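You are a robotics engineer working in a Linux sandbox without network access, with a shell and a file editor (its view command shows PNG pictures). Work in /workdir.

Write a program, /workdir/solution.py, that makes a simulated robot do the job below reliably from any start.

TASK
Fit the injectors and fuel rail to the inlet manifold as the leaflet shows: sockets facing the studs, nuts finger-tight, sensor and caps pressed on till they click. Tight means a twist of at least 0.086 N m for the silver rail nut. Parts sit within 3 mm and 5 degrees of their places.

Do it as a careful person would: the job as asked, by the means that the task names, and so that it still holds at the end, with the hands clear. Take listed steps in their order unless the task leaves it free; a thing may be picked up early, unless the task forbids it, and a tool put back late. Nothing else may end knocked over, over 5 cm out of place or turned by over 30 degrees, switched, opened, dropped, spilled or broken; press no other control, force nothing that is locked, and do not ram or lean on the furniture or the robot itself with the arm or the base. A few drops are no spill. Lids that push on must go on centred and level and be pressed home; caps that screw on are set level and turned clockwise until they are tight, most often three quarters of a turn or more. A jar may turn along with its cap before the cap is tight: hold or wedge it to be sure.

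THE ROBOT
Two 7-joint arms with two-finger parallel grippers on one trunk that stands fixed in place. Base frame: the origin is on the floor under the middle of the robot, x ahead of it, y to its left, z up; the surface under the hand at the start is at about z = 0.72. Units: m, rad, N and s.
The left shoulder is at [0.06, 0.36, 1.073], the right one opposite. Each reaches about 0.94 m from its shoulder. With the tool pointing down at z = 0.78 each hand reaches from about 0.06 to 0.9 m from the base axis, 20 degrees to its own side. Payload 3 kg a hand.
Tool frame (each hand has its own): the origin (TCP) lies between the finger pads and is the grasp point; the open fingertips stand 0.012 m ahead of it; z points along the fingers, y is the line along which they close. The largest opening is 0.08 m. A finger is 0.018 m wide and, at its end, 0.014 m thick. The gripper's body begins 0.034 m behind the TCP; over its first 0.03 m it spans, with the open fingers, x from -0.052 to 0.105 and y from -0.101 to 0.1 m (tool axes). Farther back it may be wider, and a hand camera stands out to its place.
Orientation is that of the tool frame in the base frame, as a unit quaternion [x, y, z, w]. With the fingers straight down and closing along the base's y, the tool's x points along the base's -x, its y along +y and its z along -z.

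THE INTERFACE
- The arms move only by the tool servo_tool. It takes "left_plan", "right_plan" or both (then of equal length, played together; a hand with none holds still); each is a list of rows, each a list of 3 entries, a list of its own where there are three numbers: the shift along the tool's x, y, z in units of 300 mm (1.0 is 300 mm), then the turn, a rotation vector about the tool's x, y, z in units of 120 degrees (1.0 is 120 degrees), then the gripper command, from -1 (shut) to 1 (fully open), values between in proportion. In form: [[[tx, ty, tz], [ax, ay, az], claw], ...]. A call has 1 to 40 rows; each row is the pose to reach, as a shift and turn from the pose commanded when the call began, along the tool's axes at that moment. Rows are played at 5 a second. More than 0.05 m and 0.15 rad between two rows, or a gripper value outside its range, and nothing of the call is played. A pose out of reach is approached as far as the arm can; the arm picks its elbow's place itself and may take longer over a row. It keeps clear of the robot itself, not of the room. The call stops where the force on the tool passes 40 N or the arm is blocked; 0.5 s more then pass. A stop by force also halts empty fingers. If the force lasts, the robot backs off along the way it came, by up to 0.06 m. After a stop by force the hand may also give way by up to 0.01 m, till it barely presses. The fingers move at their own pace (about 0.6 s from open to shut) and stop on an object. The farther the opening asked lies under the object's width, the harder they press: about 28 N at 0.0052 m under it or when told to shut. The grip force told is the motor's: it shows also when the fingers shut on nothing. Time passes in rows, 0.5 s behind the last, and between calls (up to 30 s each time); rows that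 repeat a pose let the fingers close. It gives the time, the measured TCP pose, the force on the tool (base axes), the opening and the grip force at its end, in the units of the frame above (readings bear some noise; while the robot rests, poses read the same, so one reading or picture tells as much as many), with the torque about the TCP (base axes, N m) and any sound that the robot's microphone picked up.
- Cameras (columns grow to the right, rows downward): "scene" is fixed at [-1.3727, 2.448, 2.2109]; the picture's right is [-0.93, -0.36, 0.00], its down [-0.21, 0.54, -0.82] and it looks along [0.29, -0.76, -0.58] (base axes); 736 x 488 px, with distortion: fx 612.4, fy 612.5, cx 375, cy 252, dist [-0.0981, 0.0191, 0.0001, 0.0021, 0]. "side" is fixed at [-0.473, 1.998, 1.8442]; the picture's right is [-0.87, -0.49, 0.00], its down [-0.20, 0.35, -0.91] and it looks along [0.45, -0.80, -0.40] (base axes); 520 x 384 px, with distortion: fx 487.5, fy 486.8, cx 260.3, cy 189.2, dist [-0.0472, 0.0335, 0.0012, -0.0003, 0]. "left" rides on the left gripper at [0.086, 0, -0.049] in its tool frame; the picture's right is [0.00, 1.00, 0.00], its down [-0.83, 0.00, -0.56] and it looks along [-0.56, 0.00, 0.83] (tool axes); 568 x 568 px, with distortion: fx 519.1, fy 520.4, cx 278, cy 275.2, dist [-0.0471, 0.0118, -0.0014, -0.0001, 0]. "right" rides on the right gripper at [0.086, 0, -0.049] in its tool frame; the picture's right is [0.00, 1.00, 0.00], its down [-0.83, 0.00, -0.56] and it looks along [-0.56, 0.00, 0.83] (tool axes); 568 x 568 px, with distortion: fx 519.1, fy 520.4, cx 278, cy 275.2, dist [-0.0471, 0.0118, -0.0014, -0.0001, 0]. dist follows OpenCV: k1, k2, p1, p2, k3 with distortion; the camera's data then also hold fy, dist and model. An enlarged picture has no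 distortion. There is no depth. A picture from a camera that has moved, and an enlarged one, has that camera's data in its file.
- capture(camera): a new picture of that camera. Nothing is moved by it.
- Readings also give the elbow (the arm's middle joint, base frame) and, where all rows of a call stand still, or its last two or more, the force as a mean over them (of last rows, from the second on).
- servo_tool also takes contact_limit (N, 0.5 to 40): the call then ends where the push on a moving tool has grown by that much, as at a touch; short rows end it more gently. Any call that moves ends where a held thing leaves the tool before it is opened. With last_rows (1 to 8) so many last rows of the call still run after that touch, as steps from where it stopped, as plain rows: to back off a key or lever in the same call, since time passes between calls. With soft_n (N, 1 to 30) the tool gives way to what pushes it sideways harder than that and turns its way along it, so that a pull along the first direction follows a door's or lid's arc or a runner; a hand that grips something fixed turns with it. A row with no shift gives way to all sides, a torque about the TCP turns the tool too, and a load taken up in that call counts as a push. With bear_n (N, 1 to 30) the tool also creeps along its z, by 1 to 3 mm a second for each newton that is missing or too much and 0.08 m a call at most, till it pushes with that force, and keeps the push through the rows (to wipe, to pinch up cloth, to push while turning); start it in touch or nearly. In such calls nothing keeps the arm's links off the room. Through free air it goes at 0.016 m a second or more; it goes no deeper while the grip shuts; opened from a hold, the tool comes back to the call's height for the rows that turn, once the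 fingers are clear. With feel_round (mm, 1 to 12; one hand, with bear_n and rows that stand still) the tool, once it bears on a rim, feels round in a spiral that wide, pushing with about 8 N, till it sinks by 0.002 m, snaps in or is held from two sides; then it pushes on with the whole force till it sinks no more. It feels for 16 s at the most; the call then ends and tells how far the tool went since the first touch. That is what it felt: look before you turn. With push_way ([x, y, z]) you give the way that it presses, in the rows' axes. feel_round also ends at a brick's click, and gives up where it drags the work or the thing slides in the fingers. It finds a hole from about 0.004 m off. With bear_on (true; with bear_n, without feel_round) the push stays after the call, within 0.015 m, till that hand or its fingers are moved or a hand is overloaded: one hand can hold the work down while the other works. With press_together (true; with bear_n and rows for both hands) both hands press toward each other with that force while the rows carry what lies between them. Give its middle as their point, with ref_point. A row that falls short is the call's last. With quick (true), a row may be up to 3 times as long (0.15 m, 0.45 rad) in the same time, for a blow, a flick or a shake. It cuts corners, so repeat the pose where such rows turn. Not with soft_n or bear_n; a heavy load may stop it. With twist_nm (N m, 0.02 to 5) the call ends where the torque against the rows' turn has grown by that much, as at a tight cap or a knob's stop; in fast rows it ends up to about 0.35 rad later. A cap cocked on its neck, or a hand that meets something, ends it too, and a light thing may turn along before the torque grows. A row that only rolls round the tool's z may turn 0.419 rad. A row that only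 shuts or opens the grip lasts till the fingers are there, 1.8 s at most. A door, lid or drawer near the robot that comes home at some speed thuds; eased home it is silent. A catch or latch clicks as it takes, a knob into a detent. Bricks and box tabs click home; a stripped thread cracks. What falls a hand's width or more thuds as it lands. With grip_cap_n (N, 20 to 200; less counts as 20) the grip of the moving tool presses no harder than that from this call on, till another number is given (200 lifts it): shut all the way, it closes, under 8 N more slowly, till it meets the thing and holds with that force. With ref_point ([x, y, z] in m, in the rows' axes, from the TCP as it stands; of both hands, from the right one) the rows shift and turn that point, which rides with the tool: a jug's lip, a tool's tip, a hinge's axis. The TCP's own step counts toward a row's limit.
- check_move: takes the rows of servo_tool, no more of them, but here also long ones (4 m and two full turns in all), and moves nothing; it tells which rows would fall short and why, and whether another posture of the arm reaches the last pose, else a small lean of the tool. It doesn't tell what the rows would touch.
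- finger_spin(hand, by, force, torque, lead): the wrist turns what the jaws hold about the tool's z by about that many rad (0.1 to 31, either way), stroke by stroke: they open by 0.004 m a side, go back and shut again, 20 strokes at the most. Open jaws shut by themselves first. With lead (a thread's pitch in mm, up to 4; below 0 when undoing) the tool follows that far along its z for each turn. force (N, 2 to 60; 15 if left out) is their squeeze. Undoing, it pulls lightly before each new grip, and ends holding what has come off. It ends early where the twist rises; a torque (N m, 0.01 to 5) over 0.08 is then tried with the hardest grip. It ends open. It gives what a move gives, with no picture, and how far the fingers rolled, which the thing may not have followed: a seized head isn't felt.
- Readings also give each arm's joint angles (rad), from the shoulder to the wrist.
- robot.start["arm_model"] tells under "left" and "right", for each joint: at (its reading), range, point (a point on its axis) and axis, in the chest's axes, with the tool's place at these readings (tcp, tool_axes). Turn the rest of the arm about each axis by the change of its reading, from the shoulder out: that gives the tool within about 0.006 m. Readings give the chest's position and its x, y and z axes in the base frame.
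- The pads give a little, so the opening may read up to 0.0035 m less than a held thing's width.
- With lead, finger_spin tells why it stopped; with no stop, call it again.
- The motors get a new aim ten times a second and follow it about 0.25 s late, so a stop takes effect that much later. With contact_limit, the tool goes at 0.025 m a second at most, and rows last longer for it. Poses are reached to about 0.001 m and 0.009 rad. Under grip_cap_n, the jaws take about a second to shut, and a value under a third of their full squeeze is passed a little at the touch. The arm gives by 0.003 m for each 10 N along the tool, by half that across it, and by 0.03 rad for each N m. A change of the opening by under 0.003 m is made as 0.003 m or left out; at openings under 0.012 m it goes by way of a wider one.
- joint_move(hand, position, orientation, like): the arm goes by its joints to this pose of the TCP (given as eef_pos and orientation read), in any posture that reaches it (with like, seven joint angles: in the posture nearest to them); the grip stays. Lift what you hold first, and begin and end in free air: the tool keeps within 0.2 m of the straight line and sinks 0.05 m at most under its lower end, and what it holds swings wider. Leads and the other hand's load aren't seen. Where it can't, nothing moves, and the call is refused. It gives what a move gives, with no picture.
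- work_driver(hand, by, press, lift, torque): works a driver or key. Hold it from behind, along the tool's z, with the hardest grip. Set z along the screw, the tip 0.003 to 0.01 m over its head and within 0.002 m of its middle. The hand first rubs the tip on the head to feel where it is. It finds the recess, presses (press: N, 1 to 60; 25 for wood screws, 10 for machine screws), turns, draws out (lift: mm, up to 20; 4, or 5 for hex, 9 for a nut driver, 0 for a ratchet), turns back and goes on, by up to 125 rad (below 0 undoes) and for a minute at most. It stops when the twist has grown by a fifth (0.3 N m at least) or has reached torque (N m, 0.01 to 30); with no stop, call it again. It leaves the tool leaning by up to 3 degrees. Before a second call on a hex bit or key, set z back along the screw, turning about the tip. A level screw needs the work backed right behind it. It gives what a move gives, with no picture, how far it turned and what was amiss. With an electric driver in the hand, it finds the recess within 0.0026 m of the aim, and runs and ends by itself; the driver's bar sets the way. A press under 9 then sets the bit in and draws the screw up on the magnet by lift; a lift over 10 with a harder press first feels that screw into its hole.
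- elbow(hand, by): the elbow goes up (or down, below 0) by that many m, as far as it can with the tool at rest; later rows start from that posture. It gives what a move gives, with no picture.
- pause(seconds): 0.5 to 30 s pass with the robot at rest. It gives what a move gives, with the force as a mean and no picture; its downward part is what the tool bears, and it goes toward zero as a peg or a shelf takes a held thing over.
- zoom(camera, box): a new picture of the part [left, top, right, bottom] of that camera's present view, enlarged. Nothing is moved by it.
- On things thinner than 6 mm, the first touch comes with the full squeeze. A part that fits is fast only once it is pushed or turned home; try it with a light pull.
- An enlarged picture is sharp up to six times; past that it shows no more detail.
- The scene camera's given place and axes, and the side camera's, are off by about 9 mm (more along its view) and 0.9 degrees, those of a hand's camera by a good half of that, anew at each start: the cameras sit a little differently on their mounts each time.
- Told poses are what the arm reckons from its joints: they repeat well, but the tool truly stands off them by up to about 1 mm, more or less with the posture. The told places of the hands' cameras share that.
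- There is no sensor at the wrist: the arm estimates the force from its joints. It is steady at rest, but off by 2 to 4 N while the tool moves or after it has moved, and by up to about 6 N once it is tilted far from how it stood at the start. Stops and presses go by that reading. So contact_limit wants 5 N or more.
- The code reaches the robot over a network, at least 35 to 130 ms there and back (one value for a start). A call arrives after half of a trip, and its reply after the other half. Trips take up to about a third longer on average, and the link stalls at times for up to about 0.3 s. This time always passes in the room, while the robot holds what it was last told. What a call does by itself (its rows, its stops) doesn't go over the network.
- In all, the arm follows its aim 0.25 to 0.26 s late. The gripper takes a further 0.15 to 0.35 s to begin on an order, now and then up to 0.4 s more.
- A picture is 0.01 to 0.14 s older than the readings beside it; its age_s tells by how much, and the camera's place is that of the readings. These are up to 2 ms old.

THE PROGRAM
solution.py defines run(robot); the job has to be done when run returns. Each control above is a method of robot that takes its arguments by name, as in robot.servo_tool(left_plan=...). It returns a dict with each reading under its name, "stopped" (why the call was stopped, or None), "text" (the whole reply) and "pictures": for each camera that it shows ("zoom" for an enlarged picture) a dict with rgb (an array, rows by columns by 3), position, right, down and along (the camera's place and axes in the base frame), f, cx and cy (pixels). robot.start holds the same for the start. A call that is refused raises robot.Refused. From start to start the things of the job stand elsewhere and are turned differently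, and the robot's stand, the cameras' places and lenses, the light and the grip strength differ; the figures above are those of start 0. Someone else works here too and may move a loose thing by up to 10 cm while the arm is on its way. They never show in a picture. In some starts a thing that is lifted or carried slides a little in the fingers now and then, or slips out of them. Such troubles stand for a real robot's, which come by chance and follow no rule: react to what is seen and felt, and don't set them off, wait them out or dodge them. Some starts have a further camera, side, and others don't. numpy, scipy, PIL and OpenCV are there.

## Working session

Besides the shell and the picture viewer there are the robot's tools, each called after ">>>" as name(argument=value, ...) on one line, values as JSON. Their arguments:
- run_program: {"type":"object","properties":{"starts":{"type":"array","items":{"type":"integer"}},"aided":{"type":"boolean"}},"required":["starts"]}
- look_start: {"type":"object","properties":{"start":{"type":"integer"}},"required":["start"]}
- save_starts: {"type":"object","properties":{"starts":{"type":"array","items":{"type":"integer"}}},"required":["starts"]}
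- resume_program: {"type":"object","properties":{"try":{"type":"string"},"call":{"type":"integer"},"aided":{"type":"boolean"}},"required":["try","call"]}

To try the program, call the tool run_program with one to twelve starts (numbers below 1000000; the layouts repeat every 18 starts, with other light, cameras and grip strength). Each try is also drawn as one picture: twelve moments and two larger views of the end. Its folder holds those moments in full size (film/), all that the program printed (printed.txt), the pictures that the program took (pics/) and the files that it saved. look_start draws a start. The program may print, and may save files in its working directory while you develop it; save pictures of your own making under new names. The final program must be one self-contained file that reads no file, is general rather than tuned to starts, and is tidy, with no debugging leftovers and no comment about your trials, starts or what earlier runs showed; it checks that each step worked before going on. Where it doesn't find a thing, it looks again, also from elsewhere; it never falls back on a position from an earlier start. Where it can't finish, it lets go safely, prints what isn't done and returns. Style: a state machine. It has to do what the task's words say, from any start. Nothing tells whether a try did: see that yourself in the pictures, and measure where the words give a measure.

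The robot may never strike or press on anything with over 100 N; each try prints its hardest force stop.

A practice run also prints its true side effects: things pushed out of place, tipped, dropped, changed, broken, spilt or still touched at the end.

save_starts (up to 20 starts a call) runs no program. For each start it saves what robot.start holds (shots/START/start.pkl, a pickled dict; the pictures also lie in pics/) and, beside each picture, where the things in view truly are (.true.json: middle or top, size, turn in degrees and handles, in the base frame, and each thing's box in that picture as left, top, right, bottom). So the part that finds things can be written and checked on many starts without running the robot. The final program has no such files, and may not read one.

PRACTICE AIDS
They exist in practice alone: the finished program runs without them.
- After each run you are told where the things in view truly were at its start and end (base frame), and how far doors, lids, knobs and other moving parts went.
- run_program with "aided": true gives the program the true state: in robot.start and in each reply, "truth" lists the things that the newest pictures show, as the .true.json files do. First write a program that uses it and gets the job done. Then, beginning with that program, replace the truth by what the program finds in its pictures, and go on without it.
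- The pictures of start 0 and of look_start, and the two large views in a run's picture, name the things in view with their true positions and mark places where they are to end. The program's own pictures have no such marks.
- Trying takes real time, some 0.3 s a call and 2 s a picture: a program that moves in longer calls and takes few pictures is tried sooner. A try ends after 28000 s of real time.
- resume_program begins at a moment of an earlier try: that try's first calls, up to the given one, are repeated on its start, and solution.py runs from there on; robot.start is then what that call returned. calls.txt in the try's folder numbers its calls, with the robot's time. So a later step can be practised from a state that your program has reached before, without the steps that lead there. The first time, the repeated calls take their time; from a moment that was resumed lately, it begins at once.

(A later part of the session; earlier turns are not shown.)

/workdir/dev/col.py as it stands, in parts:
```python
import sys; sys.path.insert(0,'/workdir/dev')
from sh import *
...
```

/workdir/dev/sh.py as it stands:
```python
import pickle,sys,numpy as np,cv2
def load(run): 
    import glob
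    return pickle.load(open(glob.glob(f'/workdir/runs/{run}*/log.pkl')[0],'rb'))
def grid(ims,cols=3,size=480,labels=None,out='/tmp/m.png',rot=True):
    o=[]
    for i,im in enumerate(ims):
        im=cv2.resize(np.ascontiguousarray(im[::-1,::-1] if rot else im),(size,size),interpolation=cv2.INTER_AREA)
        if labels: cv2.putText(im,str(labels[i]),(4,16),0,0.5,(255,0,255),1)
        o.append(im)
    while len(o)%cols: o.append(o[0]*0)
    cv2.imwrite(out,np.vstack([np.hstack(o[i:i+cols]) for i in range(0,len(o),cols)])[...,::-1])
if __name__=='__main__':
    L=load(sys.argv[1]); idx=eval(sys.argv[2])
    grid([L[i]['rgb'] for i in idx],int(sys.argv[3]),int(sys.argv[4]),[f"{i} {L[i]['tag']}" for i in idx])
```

View /tmp/m.png

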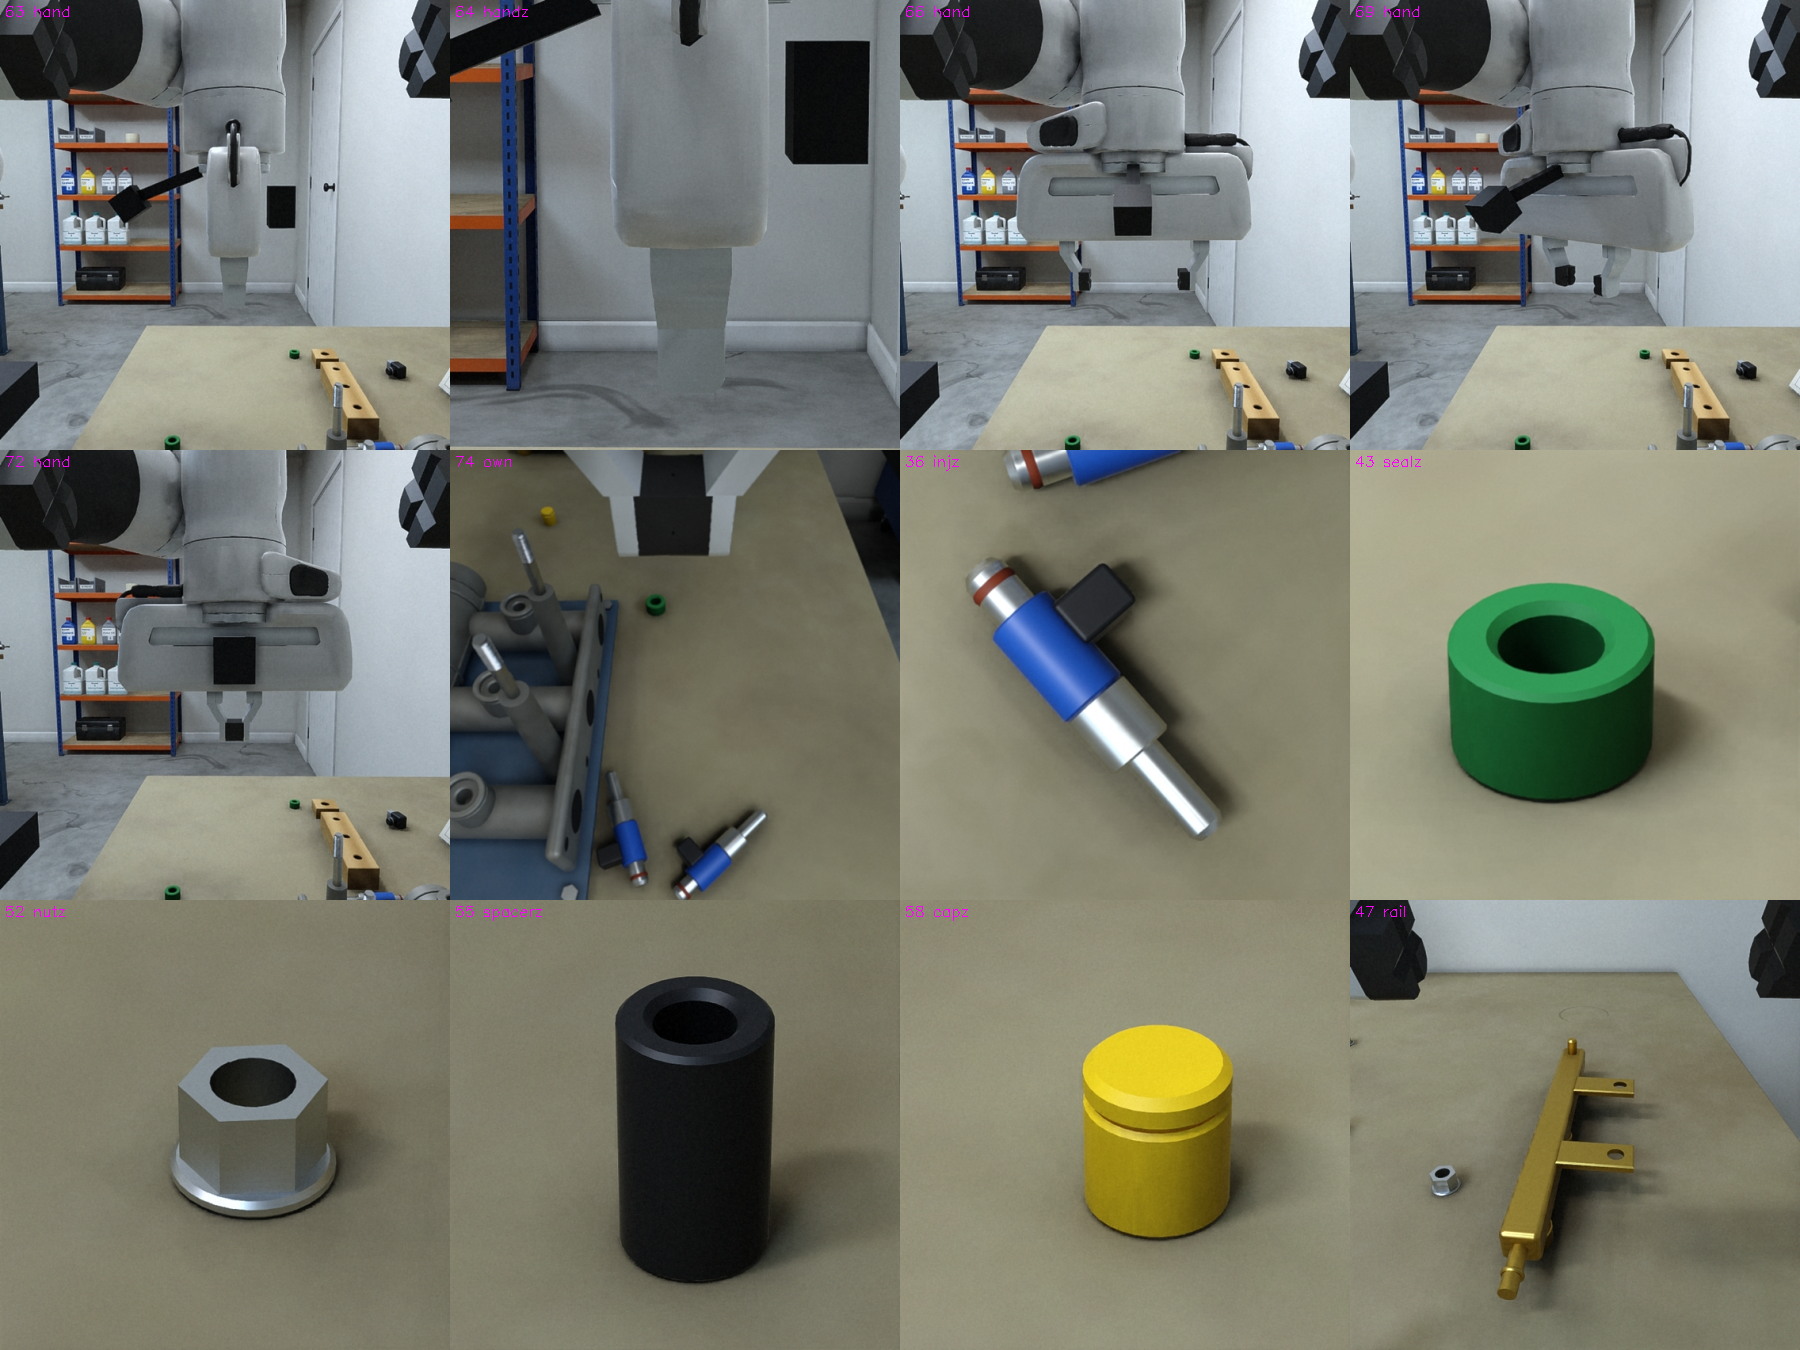

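```bash
cd /workdir; cat > src/a_geometry.py <<'EOF'
"""Fit seals, injectors, spacers, fuel rail, nuts, caps and air sensor to the inlet manifold.

The hand cameras find every thing by fitting a model of it to their pictures. A planner picks
grasps that the arms reach without touching anything, and a state machine takes the parts through
the leaflet's steps, checking each before it goes on.
"""
import itertools
import math
from collections import namedtuple
from dataclasses import dataclass, field
from functools import cached_property

import cv2
import numpy as np
from scipy.spatial.transform import Rotation

MM = 1e-3
DEG = math.pi / 180
EX, EY, EZ = np.eye(3)


# ---------------------------------------------------------------------------------------------
# Poses (4 x 4 matrices) and shapes
# ---------------------------------------------------------------------------------------------

def norm(v):
    return np.linalg.norm(v, axis=-1)


def unit(v):
    v = np.asarray(v, float)
    return v / np.maximum(norm(v), 1e-12)[..., None]


def pose(rotation=None, place=(0, 0, 0)):
    T = np.eye(4)
    if rotation is not None:
        T[:3, :3] = rotation[:3, :3]
    T[:3, 3] = place
    return T


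def shift(x=0.0, y=0.0, z=0.0):
    return pose(None, (x, y, z))


def turn(vector):
    return pose(cv2.Rodrigues(np.asarray(vector, float))[0])


def nudge(x):
    """The pose that shifts by x[:3] and turns by the rotation vector x[3:6]."""
    return pose(turn(x[3:6]), x[:3])


def inverse(T):
    return pose(T[:3, :3].T, -T[:3, :3].T @ T[:3, 3])


def apply(T, points):
    return np.asarray(points) @ T[:3, :3].T + T[:3, 3]


def moved(T, by):
    """T shifted by a vector in the outer frame."""
    return pose(T, T[:3, 3] + by)


def rotation_vector(T):
    return Rotation.from_matrix(T[..., :3, :3]).as_rotvec()


def gap(A, B):
    """Distance and angle between two poses."""
    return norm(A[:3, 3] - B[:3, 3]), norm(rotation_vector(inverse(A) @ B))


def between(A, B, share):
    return pose(A @ turn(share * rotation_vector(inverse(A) @ B)), A[:3, 3] + share * (B[:3, 3] - A[:3, 3]))


def angle(a, b):
    return math.acos(np.clip(unit(a) @ unit(b), -1, 1))


def swing(a, b):
    """The least turn that takes the direction a to the direction b."""
    axis = np.cross(a, b)
    return turn((unit(axis) if norm(axis) > 1e-9 else frame_about(a)[:, 0]) * angle(a, b))


def frame_about(axis):
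    """A rotation whose z is the given axis."""
    z = unit(axis)
    x = unit(np.cross(EY, z)) if abs(z[1]) < 0.9 else unit(np.cross(z, EZ))
    return np.column_stack([x, np.cross(z, x), z])


def spins(count, over=2 * math.pi):
    return np.array([turn(EZ * over * k / count) for k in range(count)])


Solid = namedtuple('Solid', 'centre half radii colour corners')    # a box has no radii


class Shape:
    """A rigid body of cones and boxes, with the edges that a camera sees. It is built in mm."""

    def __init__(self, spacing=1.0):
        self.spacing = spacing
        self.solids = []
        self.creases = []       # (points, tangents, normal of the face that shows them, lift)
        self.sides = []         # (points on the axis, radii, axis, two normals that bound the side)

    def ring(self, base, axis, radius, height, facing=0, sunk=0.0):
        """A round edge; one that is sunk into a solid counts as lying that much farther out."""
        R = frame_about(axis)
        a = np.linspace(0, 2 * math.pi, max(16, round(2 * math.pi * radius / self.spacing)), endpoint=False)
        local = np.column_stack([radius * np.cos(a), radius * np.sin(a), np.full(len(a), height)])
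        tangents = np.column_stack([-np.sin(a), np.cos(a), 0 * a]) @ R.T
        normal = np.tile(facing * R[:, 2], (len(a), 1))
        self.creases.append(((local @ R.T + base) * MM, tangents, normal, normal * sunk * MM))
        return self

    def line(self, a, b):
        a, b = np.array(a, float), np.array(b, float)
        s = self._steps(norm(b - a))
        none = np.zeros((len(s), 3))
        self.creases.append(((a + s[:, None] * (b - a)) * MM, none + unit(b - a), none, none))
        return self

    def lathe(self, base, axis, profile, colour=None, rings=(), edges=True):
        """A body turned about an axis; the profile lists (radius, height) from the base on."""
        base, R = np.array(base, float), frame_about(axis)
        a = np.linspace(0, 2 * math.pi, 16, endpoint=False)
        circle = np.column_stack([np.cos(a), np.sin(a), 0 * a]) @ R.T
        for (r0, h0), (r1, h1) in zip(profile, profile[1:]):
            if h1 > h0:
                low, high, wide = base + R[:, 2] * h0, base + R[:, 2] * h1, max(r0, r1)
                self.solids.append(Solid(pose(R, (low + high) / 2 * MM), np.array([wide, wide, (h1 - h0) / 2]) * MM,
                                         (r0 * MM, r1 * MM), colour,
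                                         np.vstack([low + r0 * circle, high + r1 * circle]) * MM))
                if edges and h1 - h0 > 2:
                    self._side(low, high, r0, r1)
        for index in rings:
            self.ring(base, axis, *profile[index])
        return self

    def box(self, low, high, colour=None, fillet=0.0, edges=True, at=np.eye(4)):
        low, high = np.array(low, float), np.array(high, float)
        middle, half = (low + high) / 2, (high - low) / 2
        centre, size = at @ pose(None, middle * MM), (half - 0.3 * fillet) * MM
        corners = apply(centre, size * list(itertools.product((-1, 1), repeat=3)))
        self.solids.append(Solid(centre, size, None, colour, corners))
        R, origin = at[:3, :3], at[:3, 3] / MM
        for k, su, sv in itertools.product(range(3), (-1, 1), (-1, 1)) if edges else ():
            along, u, v = np.eye(3)[k], su * np.eye(3)[(k + 1) % 3], sv * np.eye(3)[(k + 2) % 3]
            a, b = (R @ (middle + (u + v + s * along) * (half - fillet)) + origin for s in (-1, 1))
            if fillet:
                self._side(a, b, fillet, fillet, (R @ u, R @ v))
            elif half[k] > 1.5:
                self.line(a, b)
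        return self

    def _steps(self, length):
        count = max(2, round(length / self.spacing))
        return (np.arange(count) + 0.5) / count

    def _side(self, a, b, r0, r1, bounds=np.zeros((2, 3))):
        s = self._steps(norm(b - a))
        self.sides.append(((a + s[:, None] * (b - a)) * MM, (r0 + s * (r1 - r0)) * MM,
                           np.tile(unit(b - a), (len(s), 1)), np.tile(bounds, (len(s), 1, 1))))

    @cached_property
    def corners(self):
        return np.vstack([solid.corners for solid in self.solids])

    @cached_property
    def middle(self):
        return (self.corners.min(0) + self.corners.max(0)) / 2

    @cached_property
    def radius(self):
        return norm(self.corners - self.middle).max()

    @cached_property
    def skin(self):
        """Points all over the surface, about 4 mm apart on small solids and more on large ones."""
        points = []
        for centre, half, radii, _, _ in self.solids:
            step = np.clip(np.median(half) / 2.2, 4 * MM, 16 * MM)
            axes = [np.linspace(-h, h, max(2, round(2 * h / step) + 1)) for h in half]
            grid = np.stack(np.meshgrid(*axes), -1).reshape(-1, 3)
            grid = grid[(np.abs(grid) > half - 1e-9).any(1)]
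            if radii is not None:
                out = np.abs(grid[:, :2]).max(1) / half[0] * np.interp(grid[:, 2], (-half[2], half[2]), radii)
                grid[:, :2] = unit(grid[:, :2]) * out[:, None]
            points.append(apply(centre, grid))
        return np.vstack(points)

    def edges(self, eye):
        """The edge points that face an eye, their tangents, and the points to test for being hidden."""
        found = []
        if self.creases:
            p, tangent, normal, lift = (np.concatenate(column) for column in zip(*self.creases))
            found.append((p, tangent, p + lift, ((eye - p) * normal).sum(1) >= 0))
        if self.sides:
            p, radius, axis, bounds = (np.concatenate(column) for column in zip(*self.sides))
            out = eye - p
            out -= axis * (out * axis).sum(1, keepdims=True)
            lean = np.minimum(radius / np.maximum(norm(out), 1e-9), 1)[:, None]
            for sign in (-1, 1):
                normal = lean * unit(out) + sign * np.sqrt(1 - lean ** 2) * np.cross(axis, unit(out))
                rim = p + radius[:, None] * normal
                facing = (np.einsum('nij,nj->ni', bounds, normal) >= 0).all(1) & (lean[:, 0] < 0.7)
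                found.append((rim, axis, rim, facing))
        points, tangents, probes, facing = (np.concatenate(column) for column in zip(*found))
        return points[facing], tangents[facing], probes[facing]

    def placed(self, T):
        return [solid._replace(centre=T @ solid.centre, corners=apply(T, solid.corners)) for solid in self.solids]


def hidden(solids, eye, points, slack=0.25 * MM):
    """Which points lie behind one of the solids, seen from the eye."""
    result = np.zeros(len(points), bool)
    if not len(points):
        return result
    middle = points.mean(0)
    sight, spread = middle - eye, norm(points - middle).max()
    for centre, half, radii, _, _ in solids:
        share = np.clip((centre[:3, 3] - eye) @ sight / (sight @ sight), 0, 1)
        if norm(eye + share * sight - centre[:3, 3]) > spread + norm(half):
            continue
        back = inverse(centre)
        start = apply(back, points)
        way = apply(back, eye) - start
        way[np.abs(way) < 1e-9] = 1e-9
        size = np.maximum(half - slack, 0.5 * half)
        t0, t1 = (-size - start) / way, (size - start) / way
        near, far = np.minimum(t0, t1), np.maximum(t0, t1)
        if radii is None:
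            near, far = near.max(1), far.min(1)
        else:
            a = (way[:, :2] ** 2).sum(1)
            b = -(start[:, :2] * way[:, :2]).sum(1) / a
            reach = b * b - ((start[:, :2] ** 2).sum(1) - (min(radii) - slack) ** 2) / a
            root = np.sqrt(np.maximum(reach, 0))
            near, far = np.maximum(near[:, 2], b - root), np.minimum(far[:, 2], b + root)
        result |= np.maximum(near, 0) < np.minimum(far, 1)
    return result


def distance(solids, points, limit=0.03):
    """The distance from each point to the nearest of the solids, up to a limit; below zero inside."""
    best = np.full(len(points), limit)
    columns = np.ascontiguousarray(points.T)
    for centre, half, radii, _, corners in solids:
        low, high = corners.min(0) - limit, corners.max(0) + limit
        near = np.flatnonzero((columns[2] < high[2]) & (columns[0] > low[0]) & (columns[0] < high[0])
                              & (columns[1] > low[1]) & (columns[1] < high[1]))
        if not len(near):
            continue
        x, y, z = np.abs(centre[:3, :3].T @ (columns[:, near] - centre[:3, 3:]))
        out = np.array([x - half[0], y - half[1], z - half[2]] if radii is None
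                       else [np.hypot(x, y) - half[0], z - half[2]])
        signed = np.sqrt((np.maximum(out, 0) ** 2).sum(0)) + np.minimum(out.max(0), 0)
        best[near] = np.minimum(best[near], signed)
    return best


EOF
cat > src/b_things.py <<'EOF'
# ---------------------------------------------------------------------------------------------
# The things of the job
# ---------------------------------------------------------------------------------------------
# The manifold's frame lies on the bench under the middle boss; the studs stand toward -x, and y
# runs along the row of bosses. A part's frame lies in its lower end, with the same axes once the
# part is fitted.

NOTHING, GREEN, BLUE, RED, YELLOW, BLACK, GREY, METAL, PLATE, WOOD, PAPER = range(11)
ORIGIN = (0, 0, 0)
BOSSES = [(0, y) for y in (-78, 0, 78)]
STUDS = [(-40, y) for y in (-39, 39)]
PORT, NIPPLE, VALVE = (75, 60), (75, -60), (0, -88)
RACK_HOLES = [(35, y) for y in (215, 270, 325)]
BLOCK_HOLE = (35, 405)


def manifold_shape():
    shape = Shape(1.0)
    shape.box((-70, -135, 0), (110, 135, 6), PLATE)
    shape.box((-62, -112, 1), (-52, 112, 50), GREY, fillet=3)
    shape.lathe((75, 0, 36), EY, [(30, -105), (30, 95)], GREY)
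    shape.lathe((75, 0, 36), EY, [(31, -125), (31, -105), (30, -105), (30, -104)], GREY, edges=False)
    shape.lathe((75, 0, 36), EY, [(26, -140), (26, -125)], GREY, edges=False)
    shape.lathe((75, 0, 36), EY, [(31, 95), (31, 116)], GREY, edges=False)
    for x, y in itertools.product((-60, 100), (-125, 125)):
        shape.lathe((x, y, 0), EZ, [(7, 6), (7, 10)], GREY, edges=False)
    for x, y in BOSSES:
        shape.lathe((0, y, 26), EX, [(17, -52), (17, 75)], GREY)
        shape.lathe((x, y, 0), EZ, [(14, 26), (14, 56.5)], GREY)
        shape.lathe((x, y, 0), EZ, [(14, 56.5), (14, 60.5)], GREY, edges=False)
        shape.ring((x, y, 0), EZ, 9.9, 59.6, 1, sunk=1).ring((x, y, 0), EZ, 13.5, 60.5)
        shape.ring((-62, y, 26.3), -EX, 13.8, 0.05, 1)
    for x, y in STUDS:
        shape.lathe((x, y, 0), EZ, [(11, 6), (8.5, 109), (3.9, 109), (3.9, 154.1), (3, 155)], GREY, (1, 2, 4))
    shape.lathe((*PORT, 0), EZ, [(15, 36), (15, 80), (14.5, 80.5)], GREY, (2,))
    shape.ring((*PORT, 0), EZ, 6.8, 79.6, 1, sunk=1)
    shape.lathe((*NIPPLE, 0), EZ, [(9, 36), (9, 72)], GREY, (1,))
    shape.lathe((*NIPPLE, 0), EZ, [(3.6, 72), (3.6, 83), (2.6, 84)], YELLOW, (0, 1, 2))
    return shape


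def holder_shape(low, high, holes, radius):
    shape = Shape(1.0).box(low, high, WOOD, fillet=0.6)
    for x, y in holes:
        shape.ring((x, y, 0), EZ, radius, high[2] - 1, 1, sunk=1).ring((x, y, 0), EZ, radius + 1, high[2], 1)
    return shape


def leaflet_shape():
    """A tent card; its frame lies under the middle of the front edge, with x toward the back."""
    shape = Shape(5.0)
    for foot, run in ((0, 134), (193, -59)):
        shape.box((-1, -210, 0), (1, 210, math.hypot(run, 265)), PAPER,
                  at=shift(foot * MM) @ turn(EY * math.atan2(run, 265)))
    return shape


def bush_shape(radius, height, bore, colour):
    shape = Shape(0.4).lathe(ORIGIN, EZ, [(radius, 0.3), (radius, height - 0.3)], colour)
    for end, facing in ((0, -1), (height, 1)):
        shape.ring(ORIGIN, EZ, radius, end - 0.6 * facing)
        shape.ring(ORIGIN, EZ, bore, end - facing, facing, sunk=1)
    return shape


def cap_shape(colour):
    shape = Shape(0.4).lathe(ORIGIN, EZ, [(7.5, 0.3), (7.5, 16.6)], colour)
    shape.ring(ORIGIN, EZ, 7.5, 0.6).ring(ORIGIN, EZ, 7.5, 13).ring(ORIGIN, EZ, 6.6, 17, 1)
    return shape.ring(ORIGIN, EZ, 4, 0, -1)


def nut_shape():
    shape = Shape(0.4).lathe(ORIGIN, EZ, [(8.5, 0), (8.5, 1.5)], METAL, (0, 1))
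    for spin in spins(3, math.pi):
        shape.box((-3.75, -6.5, 1.5), (3.75, 6.5, 11), METAL, edges=False, at=spin)
    corners = [apply(spin, (7.5, 0, 0)) for spin in spins(6)]
    for a, b in zip(corners, corners[1:] + corners[:1]):
        shape.line(a + 11 * EZ, b + 11 * EZ).line(a + 2.5 * EZ, a + 11 * EZ)
    return shape.ring(ORIGIN, EZ, 4.25, 11, 1).ring(ORIGIN, EZ, 4.25, 0, -1)


def injector_shape():
    shape = Shape(0.5)
    shape.lathe(ORIGIN, EZ, [(3.5, 0), (4.55, 1.5), (4.55, 24), (8.3, 24), (8.3, 40)], METAL, (0, 3))
    shape.lathe(ORIGIN, EZ, [(8.5, 40), (8.5, 66.5)], BLUE, (0, 1))
    shape.lathe(ORIGIN, EZ, [(5.7, 66.5), (5.7, 78), (4.2, 80)], METAL, (2,))
    shape.ring(ORIGIN, EZ, 5.8, 73.5).ring(ORIGIN, EZ, 5.8, 76)
    return shape.box((-22, -7, 50.3), (-6, 7, 62.1), BLACK, fillet=1.5)


def sensor_shape():
    shape = Shape(0.5).lathe(ORIGIN, EZ, [(5.05, 0), (6.55, 2), (6.55, 13)], BLACK, (0,))
    shape.box((-11.9, -10.9, 13), (11.9, 10.9, 29), BLACK, fillet=2.5)
    return shape.box((-26, -7, 17), (-11, 7, 27), METAL, fillet=1.2)


def rail_shape():
    shape = Shape(1.0).box((-9.4, -100, 10.6), (9.4, 100, 28), YELLOW, fillet=2.5)
    for x, y in BOSSES:
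        shape.lathe((x, y, 0), EZ, [(10.5, 0), (10.5, 11)], YELLOW, (0,))
    for x, y in STUDS:
        shape.box((-50, y - 10, 24), (-8, y + 10, 28), YELLOW, fillet=0.8).ring((x, y, 0), EZ, 4.7, 27.5, 1, sunk=1)
    shape.lathe((*VALVE, 0), EZ, [(3.65, 28), (3.65, 39), (2.65, 40)], YELLOW, (0, 1, 2))
    return shape.lathe((0, 0, 19.2), EY, [(3.85, 100), (3.85, 122)], YELLOW, (1,))


def hand_shape():
    """The gripper's body with its camera and the wrist, in the tool frame."""
    shape = Shape()
    shape.box((-21, -102, -112), (21, 102, -34), edges=False)
    shape.box((-52, -17, -80), (-30, 17, -42), edges=False)
    shape.box((-16, -16, -32), (16, 16, 1), edges=False, at=shift(86 * MM, 0, -49 * MM) @ turn(-0.6 * EY))
    shape.box((0, -7, -5), (75, 7, 5), edges=False, at=shift(25 * MM, 0, -95 * MM) @ turn(-0.45 * EY))
    shape.box((30, -28, -155), (92, 28, -112), edges=False, at=turn(45 * DEG * EZ))
    return shape.lathe(ORIGIN, EZ, [(48, -260), (48, -110)], edges=False)


def finger_shape():
    """The finger on the side of +y, with its pad at y = 0."""
    shape = Shape().box((-9, 0, -6), (9, 14, 12), edges=False)
    return shape.box((-9.5, 5, -15), (9.5, 20, -6), edges=False).box((-10.5, 8, -34), (10.5, 26, -15), edges=False)


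MANIFOLD, LEAFLET, HAND, FINGER = manifold_shape(), leaflet_shape(), hand_shape(), finger_shape()
RACK = holder_shape((15, 190, 0), (55, 350, 30), RACK_HOLES, 5)
BLOCK = holder_shape((15, 385, 0), (55, 425, 20), [BLOCK_HOLE], 7)


def finger_poses(opening):
    return [spin @ shift(0, opening / 2, 0) for spin in spins(2)]


@dataclass(eq=False)
class Kind:
    name: str
    count: int
    shape: Shape
    colour: int             # the colour that it is found by
    ups: list               # the directions in it that may point up while it rests
    symmetry: int = 1       # in so many turns about its z it looks the same
    reversible: bool = False

    @cached_property
    def key(self):
        """The middle of its body of that colour."""
        solids = [solid for solid in self.shape.solids if solid.colour == self.colour]
        return max(solids, key=lambda solid: solid.half.prod()).centre[:3, 3]

    @cached_property
    def rests(self):
        """Its poses on a level surface, with the key over the origin."""
        rests = []
        for up in self.ups:
            R = swing(up, EZ)
            x, y, _ = apply(R, self.key)
            rests.append(pose(R, (-x, -y, -apply(R, self.shape.corners)[:, 2].min())))
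        return rests


ROUND = 24
SEAL = Kind('seal', 3, bush_shape(9.5, 12, 5, GREEN), GREEN, [EZ, EX], ROUND, reversible=True)
INJECTOR = Kind('injector', 3, injector_shape(), BLUE, [(0.07, 1, 0), (0.07, -1, 0), -EX])
SPACER = Kind('spacer', 2, bush_shape(8.5, 30, 4.6, BLACK), BLACK, [EZ, EX], ROUND, reversible=True)
RAIL = Kind('fuel rail', 1, rail_shape(), YELLOW, [EZ, -EX])
NUT = Kind('rail nut', 2, nut_shape(), METAL, [EZ, -EZ, (0, 1, 0.21)], 6)
RED_CAP = Kind('red cap', 1, cap_shape(RED), RED, [EZ, -EZ, EX], ROUND)
YELLOW_CAP = Kind('yellow cap', 1, cap_shape(YELLOW), YELLOW, [EZ, -EZ, EX], ROUND)
SENSOR = Kind('air sensor', 1, sensor_shape(), BLACK, [EY, -EY, -EX, -EZ])
KINDS = [RAIL, INJECTOR, SEAL, RED_CAP, YELLOW_CAP, SENSOR, SPACER, NUT]


EOF
python3 - <<'EOF'
import pickle,glob
s=pickle.load(open('/workdir/shots/0/start.pkl','rb'))
print({k:(v if k!='rgb' else v.shape) for k,v in s['pictures']['left'].items()})
EOF
head -c 1500 runs/008_start0/calls.txt; cat runs/008_start0/printed.txt | head; ls runs/008_start0 runs/008_start0/pics; cat runs/008_start0/pics/*zoom.json | head -40
```

```text
{'position': array([0.5141, 0.2936, 1.1775]), 'right': array([-0.0021,  1.    , -0.0013]), 'down': array([0.8281, 0.0026, 0.5607]), 'along': array([ 5.607e-01,  1.000e-04, -8.281e-01]), 'f': 519.1, 'cx': 278.0, 'cy': 275.2, 'fy': 520.4, 'dist': array([-0.0471,  0.0118, -0.0014, -0.0001,  0.    ]), 'model': 'radial', 'age_s': 0.054, 'rgb': (568, 568, 3)}
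1 2.8 s servo_tool
2 3.9 s pause
3 3.9 s zoom
4 7.4 s servo_tool
5 8.5 s pause
6 8.6 s zoom
7 12.2 s servo_tool
8 13.2 s pause
9 13.3 s zoom
10 18.1 s servo_tool
11 19.2 s pause
12 19.2 s zoom
13 22.3 s servo_tool
14 23.3 s pause
15 23.4 s zoom
16 26.8 s servo_tool
17 27.9 s pause
18 27.9 s zoom
runs/008_start0:
calls.txt
film
film.png
log.pkl
pics
printed.txt
solution.py

runs/008_start0/pics:
000_left.json
000_left.png
000_right.json
000_right.png
000_scene.json
000_scene.png
000_side.json
000_side.png
003_zoom.json
003_zoom.png
007_zoom.json
007_zoom.png
011_zoom.json
011_zoom.png
015_zoom.json
015_zoom.png
018_zoom.json
018_zoom.png
022_zoom.json
022_zoom.png
{"position": [0.7112, 0.471, 0.9563], "right": [-0.0014, 1.0, -0.0021], "down": [0.9796, 0.0018, 0.2009], "along": [0.2009, -0.0018, -0.9796], "f": 2189.3, "cx": 71.8, "cy": 192.2, "age_s": 0.052}{"position": [0.5357, 0.5592, 0.8523], "right": [0.3872, 0.9219, 0.0147], "down": [0.3307, -0.1537, 0.9311], "along": [0.8607, -0.3556, -0.3644], "f": 2515.6, "cx": 34.4, "cy": 530.7, "age_s": 0.027}{"position": [0.6474, 0.3483, 0.8803], "right": [-0.7817, 0.6226, -0.0392], "down": [0.348, 0.4875, 0.8008], "along": [0.5177, 0.6123, -0.5976], "f": 2264.9, "cx": 256.3, "cy": 356.3, "age_s": 0.035}{"position": [0.7056, 0.6093, 0.8975], "right": [0.9628, 0.2661, 0.0472], "down": [0.1486, -0.6671, 0.73], "along": [0.2256, -0.6958, -0.6818], "f": 1958.6, "cx": 96.2, "cy": 610.1, "age_s": 0.056}{"position": [0.7208, 0.592, 1.1888], "right": [0.9318, 0.3597, 0.0466], "down": [0.1827, -0.5764, 0.7965], "along": [0.3134, -0.7337, -0.6029], "f": 504.9, "cx": 277.7, "cy": 274.2, "age_s": 0.051}{"position": [0.4308, 0.2263, 1.206], "right": [-0.0007, 1.0, 0.0004], "down": [0.5805, 0.0001, 0.8142], "along": [0.8142, 0.0007, -0.5805],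 "f": 504.9, "cx": 277.7, "cy": 274.2, "age_s": 0.048}
```

```bash
cd /workdir; cat > src/c_vision.py <<'EOF'
# ---------------------------------------------------------------------------------------------
# Pictures, and fitting shapes to them
# ---------------------------------------------------------------------------------------------

class Camera:
    """What has been learnt about a hand camera: its place on the tool and its colour cast."""

    def __init__(self, mount):
        self.mount = mount
        self.cast = None


class View:
    """An undistorted picture from a hand camera."""

    def __init__(self, picture, camera, tool, opening):
        self.rgb = picture['rgb'].astype(np.float32)
        self.f, self.centre = picture['f'], np.array([picture['cx'], picture['cy']])
        self.size = np.array(self.rgb.shape[1::-1])
        self.camera, self.tool = camera, tool
        self.fingers = [solid for T in finger_poses(opening) for solid in FINGER.placed(tool @ T)]

    @property
    def place(self):
        return self.tool @ self.camera.mount

    @property
    def eye(self):
        return self.place[:3, 3]

    def project(self, points):
        local = apply(inverse(self.place), points)
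        depth = np.maximum(local[..., 2], 0.01)
        return local[..., :2] / depth[..., None] * self.f + self.centre, depth

    def rays(self, pixels):
        """Directions through pixels, of unit depth."""
        flat = (np.asarray(pixels) - self.centre) / self.f
        return np.concatenate([flat, np.ones_like(flat[..., :1])], -1) @ self.place[:3, :3].T

    def on_level(self, pixel, height):
        ray = self.rays(pixel)
        return self.eye + ray * (height - self.eye[2]) / min(ray[2], -1e-3)

    def frames(self, points, border=4):
        pixels, _ = self.project(points)
        return ((pixels > border) & (pixels < self.size - 1 - border)).all(-1)

    def shows(self, point, blockers=(), border=4):
        return self.frames(point, border) and not hidden([*blockers, *self.fingers], self.eye, point[None])[0]

    @cached_property
    def tones(self):
        """Redness, blueness and brightness on a log scale, with the bench at zero."""
        level = np.log(cv2.GaussianBlur(self.rgb, (0, 0), 0.7) + 6)
        tones = np.dstack([level[..., 0] - level[..., 1], level[..., 2] - level[..., 1], level.max(-1)])
        some = tones[::4, ::4].reshape(-1, 3)
        cast, tolerance = ((0.06, -0.24), 0.15) if self.camera.cast is None else (self.camera.cast, 0.05)
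        bench = (np.abs(some[:, :2] - cast) < tolerance).all(1)
        if bench.mean() > 0.3 or self.camera.cast is None:
            cast = np.median(some[bench, :2], 0) if bench.any() else np.array(cast)
            self.camera.cast = cast if self.camera.cast is None else self.camera.cast
        return tones - np.float32([*cast, np.percentile(some[:, 2], 65)])

    @cached_property
    def smooth(self):
        return cv2.GaussianBlur(np.sqrt(self.rgb + 8), (0, 0), 0.8)

    def steps(self, pixels, normals, reach):
        """Where the colour steps along lines through pixels: offsets in pixels, and weights."""
        k = np.arange(-reach - 2, reach + 3, dtype=np.float32)
        line = pixels[:, None] + k[None, :, None] * normals[:, None]
        across = normals[:, None, ::-1] * (1.5, -1.5)
        profile = sum(cv2.remap(self.smooth, (line + s * across).astype(np.float32), None, cv2.INTER_LINEAR,
                                borderMode=cv2.BORDER_REPLICATE) for s in (-1, 0, 1)) / 3
        slope = norm(profile[:, 2:] - profile[:, :-2])
        a, b, c = slope[:, :-2], slope[:, 1:-1], slope[:, 2:]
        peak = (b > a) & (b >= c) & (b > 0.15)
        return k[2:-2] + np.where(peak, 0.5 * (a - c) / np.minimum(a - 2 * b + c, -1e-6), 0), peak * b * b / (b * b + 0.25)


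def likeness(tones, colour):
    """How well pixels fit a colour, from -1 to 1."""
    red, blue, bright = np.moveaxis(tones, -1, 0)
    black = np.minimum((-bright - 0.95) / 0.25, (0.45 - np.abs(blue - 0.1)) / 0.1)
    dull = np.minimum(0.3 - np.abs(red), 0.45 - blue + red) / 0.06
    if colour == GREEN:
        fit = np.minimum(-red - blue - 0.6, -red - 0.25) / 0.2
    elif colour == BLUE:
        fit = (blue - red - 1.05) / 0.12
    elif colour == RED:
        fit = (red - 0.6) / 0.15
    elif colour == YELLOW:
        fit = np.minimum(-blue - 2 * np.maximum(red, 0.08) - 0.02, red + 0.3) / 0.12
    elif colour == BLACK:
        fit = np.minimum(black, (0.55 - blue + red) / 0.1)
    elif colour == PLATE:
        fit = np.minimum(blue - red - 0.42, 1.05 - blue + red) / 0.08
    elif colour == WOOD:
        fit = np.minimum(red - 0.09, -blue - 0.05) / 0.05
    elif colour == METAL:
        fit = np.minimum(np.maximum((blue - 0.065) / 0.035, -0.6), dull)
        fit = np.minimum(fit, np.maximum(-black, 0))
    else:
        fit = np.minimum((blue - 0.05) / 0.03, dull if colour == GREY else 1)
    return np.clip(fit, -1, 1)


def paint(canvas, solids, pixels, depths, value=None):
    """Draw solids in their colours, far ones first, given their corners' pixels and depths."""
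    ends = np.cumsum([0] + [len(solid.corners) for solid in solids])
    nearness = np.add.reduceat(depths, ends[:-1]) / np.diff(ends) if solids else []
    fine = np.clip(pixels * 16, -2e5, 2e5).round().astype(np.int32)
    for k in np.argsort(nearness)[::-1]:
        cv2.fillConvexPoly(canvas, cv2.convexHull(fine[ends[k]:ends[k + 1]]), value or solids[k].colour, shift=4)
    return canvas


def silhouette(view, solids, grow=0):
    """The pixels of a view that solids cover."""
    mask = np.zeros(view.rgb.shape[:2], np.uint8)
    if solids:
        paint(mask, solids, *view.project(np.vstack([solid.corners for solid in solids])), value=1)
    return cv2.dilate(mask, np.ones((2 * grow + 1, 2 * grow + 1))) > 0


class Patch:
    """The piece of a view around a point, which tells how well a shape's colours lie on it."""

    def __init__(self, view, shape, point, slack, known=()):
        self.view, self.shape, self.to_camera = view, shape, inverse(view.place)
        pixel, depth = view.project(point)
        half = (shape.radius + slack) * view.f / depth
        self.scale = min(2.0, 60 / half)
        self.origin, count = pixel - half, round(2 * half * self.scale)
        self.area = (depth / view.f / self.scale / MM) ** 2 * 0.2 / depth
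        grid = np.stack(np.meshgrid(np.arange(count), np.arange(count)), -1) / self.scale + self.origin
        tones = cv2.remap(view.tones, grid.astype(np.float32), None, cv2.INTER_LINEAR)
        front = (view.eye + view.rays(grid) * (depth - min(shape.radius, 12 * MM))).reshape(-1, 3)
        self.open = (((grid > 0) & (grid < view.size - 1)).all(-1)
                     & ~hidden([*known, *view.fingers], view.eye, front).reshape(count, count))
        self.fits = np.zeros((PAPER + 1, count, count), np.float32)
        for colour in {solid.colour for solid in shape.solids}:
            alike = (GREY, METAL, PAPER) if colour in (GREY, METAL, PAPER) else (colour,)
            same = [solid for solid in known if solid.colour in alike] + (view.fingers if colour == BLACK else [])
            taken = np.zeros((count, count), np.uint8)
            if same:
                paint(taken, same, *self._project(np.vstack([solid.corners for solid in same]), np.eye(4)), value=1)
            self.fits[colour] = likeness(tones, colour) * self.open * (taken == 0)
        self.index = np.arange(count * count)

    def _project(self, points, T):
        local = apply(self.to_camera @ T, points)
        depth = np.maximum(local[:, 2], 0.01)
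        return (local[:, :2] / depth[:, None] * self.view.f + self.view.centre - self.origin) * self.scale, depth

    def _labels(self, T):
        return paint(np.zeros(self.open.shape, np.uint8), self.shape.solids, *self._project(self.shape.corners, T))

    def score(self, T):
        labels = self._labels(T).ravel()
        return self.fits.ravel()[labels.astype(np.intp) * len(labels) + self.index].sum() * self.area

    def best_score(self, T):
        """What the score would be if all that shows of the shape had its colours, and how much shows."""
        covered = self._labels(T) > 0
        return (covered & self.open).sum() * self.area, (covered & self.open).sum() / max(covered.sum(), 1)


def climb(patches, T, pivot, axes, step, finest=0.2 * MM, outer=np.eye(4)):
    """Shift and turn a shape along some axes of an outer frame while its colours fit better."""
    lever = 0.6 * patches[0].shape.radius
    best = sum(patch.score(T) for patch in patches)
    while step >= finest:
        for _ in range(12):
            before = best
            for axis in axes:
                for sign in (1, -1):
                    frame = pose(outer, apply(T, pivot))
                    trial = frame @ nudge(np.eye(6)[axis] * sign * (step if axis < 3 else step / lever)) @ inverse(frame) @ T
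                    score = sum(patch.score(trial) for patch in patches)
                    if score > best:
                        best, T = score, trial
                        break
            if best == before:
                break
        step /= 2
    return best, T


def quality(patches, T):
    """How well a shape's colours fit, from -1 to 1."""
    return sum(patch.score(T) for patch in patches) / max(sum(patch.best_score(T)[0] for patch in patches), 1.0)


def edge_terms(view, shape, T, blockers, blur):
    """For each edge point in sight: its place, how its pixel follows a shift, and the steps near it."""
    eye, back = view.eye, inverse(T)
    points, tangents, probes = shape.edges(apply(back, eye))
    points, tangents, probes = apply(T, points), tangents @ T[:3, :3].T, apply(T, probes)
    keep = np.flatnonzero(view.frames(points, 6))
    keep = keep[~hidden([*shape.placed(T), *blockers, *view.fingers], eye, probes[keep])]
    if len(keep) < 5:
        return None
    pixels, depth = view.project(points[keep])
    normals = unit((view.project(points[keep] + 1e-4 * tangents[keep])[0] - pixels)[:, ::-1] * (1, -1))
    scale = view.f / depth
    slope = np.column_stack([normals, -(normals * (pixels - view.centre)).sum(1) / view.f]) * scale[:, None]
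    width = np.maximum(blur * scale, 0.7)
    return points[keep], slope @ view.place[:3, :3].T, width, view.steps(pixels, normals, min(60, math.ceil(3 * width.max()) + 1))


def lever_terms(points, slopes, frame):
    """How the pixels follow a small shift and turn in a frame."""
    slopes = slopes @ frame[:3, :3]
    return np.hstack([slopes, np.cross(apply(inverse(frame), points), slopes)])


def fit_edges(shape, T, views, spread, blur, frame=None, blockers=(), calibrate=False):
    """Move a shape till its edges lie on the pictures'; give its pose and the share of edges found.

    spread is how far it may shift (mm) and turn (degrees) in the frame, blur how far off the edges
    may be at first. To calibrate, the camera's mount and each view's own small error move too.
    """
    frame = pose(None, apply(T, shape.middle)) if frame is None else frame
    units = np.array([MM] * 3 + [DEG] * 3)
    sigma = np.maximum(spread, 1e-3) * units
    if calibrate:
        sigma = np.concatenate([sigma, (4, 4, 4, 0.5, 0.5, 0.5) * units] + [(0.3, 0.3, 0.3, 0.03, 0.03, 0.03) * units] * len(views))
    x, start, found = np.zeros(len(sigma)), T, 0.0
    mount = views[0].camera.mount
    for width in np.geomspace(blur, 0.12 * MM, 7):
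        terms = []
        for k, view in enumerate(views):
            if (seen := edge_terms(view, shape, T, blockers, width)) is not None:
                points, slopes, widths, (offsets, weights) = seen
                J = np.zeros((len(points), len(x)))
                J[:, :6] = lever_terms(points, slopes, frame)
                if calibrate:
                    J[:, 6:12] = J[:, 12 + 6 * k:18 + 6 * k] = -lever_terms(points, slopes, view.place)
                    offsets = offsets - (J[:, 12:] @ x[12:])[:, None]
                terms.append((J, widths, offsets, weights))
        if not terms:
            return start, 0.0
        dx = np.zeros(len(x))
        for _ in range(6):
            H, g, shares = np.diag(sigma ** -2.0), -x / sigma ** 2, []
            for J, widths, offsets, weights in terms:
                near = weights * np.exp(-0.5 * ((offsets - (J @ dx)[:, None]) / widths[:, None]) ** 2)
                total = near.sum(1)
                weight = total / (total + 0.15) / widths ** 2 * shape.spacing / 6
                H += J.T @ (J * weight[:, None])
                g += J.T @ (weight * (near * offsets).sum(1) / np.maximum(total, 1e-9))
                shares.append(near.max(1))
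            dx = np.linalg.solve(H, g)
        x += dx
        T, found = frame @ nudge(x[:6]) @ inverse(frame) @ start, np.concatenate(shares).mean()
        if calibrate:
            views[0].camera.mount = mount @ nudge(x[6:12])
    return T, found


EOF
cat > dev/lib.py <<'EOF'
import sys,glob,pickle,time,json; sys.path.insert(0,'/workdir/dev')
from sh import load,grid
exec(compile(''.join(open(f).read() for f in sorted(glob.glob('/workdir/src/*.py'))),'/workdir/solution.py','exec'))
np.set_printoptions(precision=2,suppress=True,linewidth=170)
NOM=pose(np.array([[0,1,0],[-0.8266,0,-0.5628],[-0.5628,0,0.8266]]).T,(0.086,0,-0.0485))
def told(P):
    U,_,V=np.linalg.svd(np.array([P['right'],P['down'],P['along']]).T); return pose(U@V,P['position'])
def mkview(P,cams):
    P=dict(P)
    if 'dist' in P:
        K=np.array([[P['f'],0,P['cx']],[0,P['fy'],P['cy']],[0,0,1]]); K2=np.array([[504.9,0,277.7],[0,504.9,274.2],[0,0,1]])
        P['rgb']=cv2.undistort(P['rgb'],K,np.array(P['dist']),None,K2); P.update(f=504.9,cx=277.7,cy=274.2)
    v=View(P,cams[P['arm']],pose(told(P)@inverse(NOM),P['pose'][0]),P['width']); v.truth=P.get('truth'); v.arm=P['arm']; return v
def survey(s):
    cams={n:Camera(NOM.copy()) for n in ('left','right')}
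    return [mkview(P,cams) for P in pickle.load(open(sorted(glob.glob(f'/workdir/runs/00[56]_start{s}/log.pkl'))[-1],'rb'))]
def overlay(view,things,size=568,col=(255,0,255)):
    im=cv2.resize(view.rgb.clip(0,255).astype(np.uint8),(size,size))
    for shape,T in things:
        e=edge_terms(view,shape,T,[],1e-4)
        if e is None: continue
        for u,v in (view.project(e[0])[0]+.5)*size/568-.5: cv2.circle(im,(int(u*8),int(v*8)),2,col,-1,cv2.LINE_AA,3)
    return im
EOF
cat > dev/t_class.py <<'EOF'
from lib import *
ims=[]
for s,i in [(7,7),(3,3),(11,4),(14,5)]:
    V=survey(s)
    for v in V: v.tones
    v=V[i]; ims.append(v.rgb.astype(np.uint8)); o=np.full((568,568,3),255,np.uint8)
    for c,col in [(WOOD,(200,150,100)),(PLATE,(100,200,255)),(METAL,(150,150,150)),(GREEN,(0,200,0)),(BLUE,(0,0,255)),(RED,(255,0,0)),(YELLOW,(255,220,0)),(BLACK,(0,0,0))]:
        o[likeness(v.tones,c)>0]=col
    ims.append(o)
grid(ims,4,480)
EOF
cd dev; python3 t_class.py
```

```text
(no output)
```

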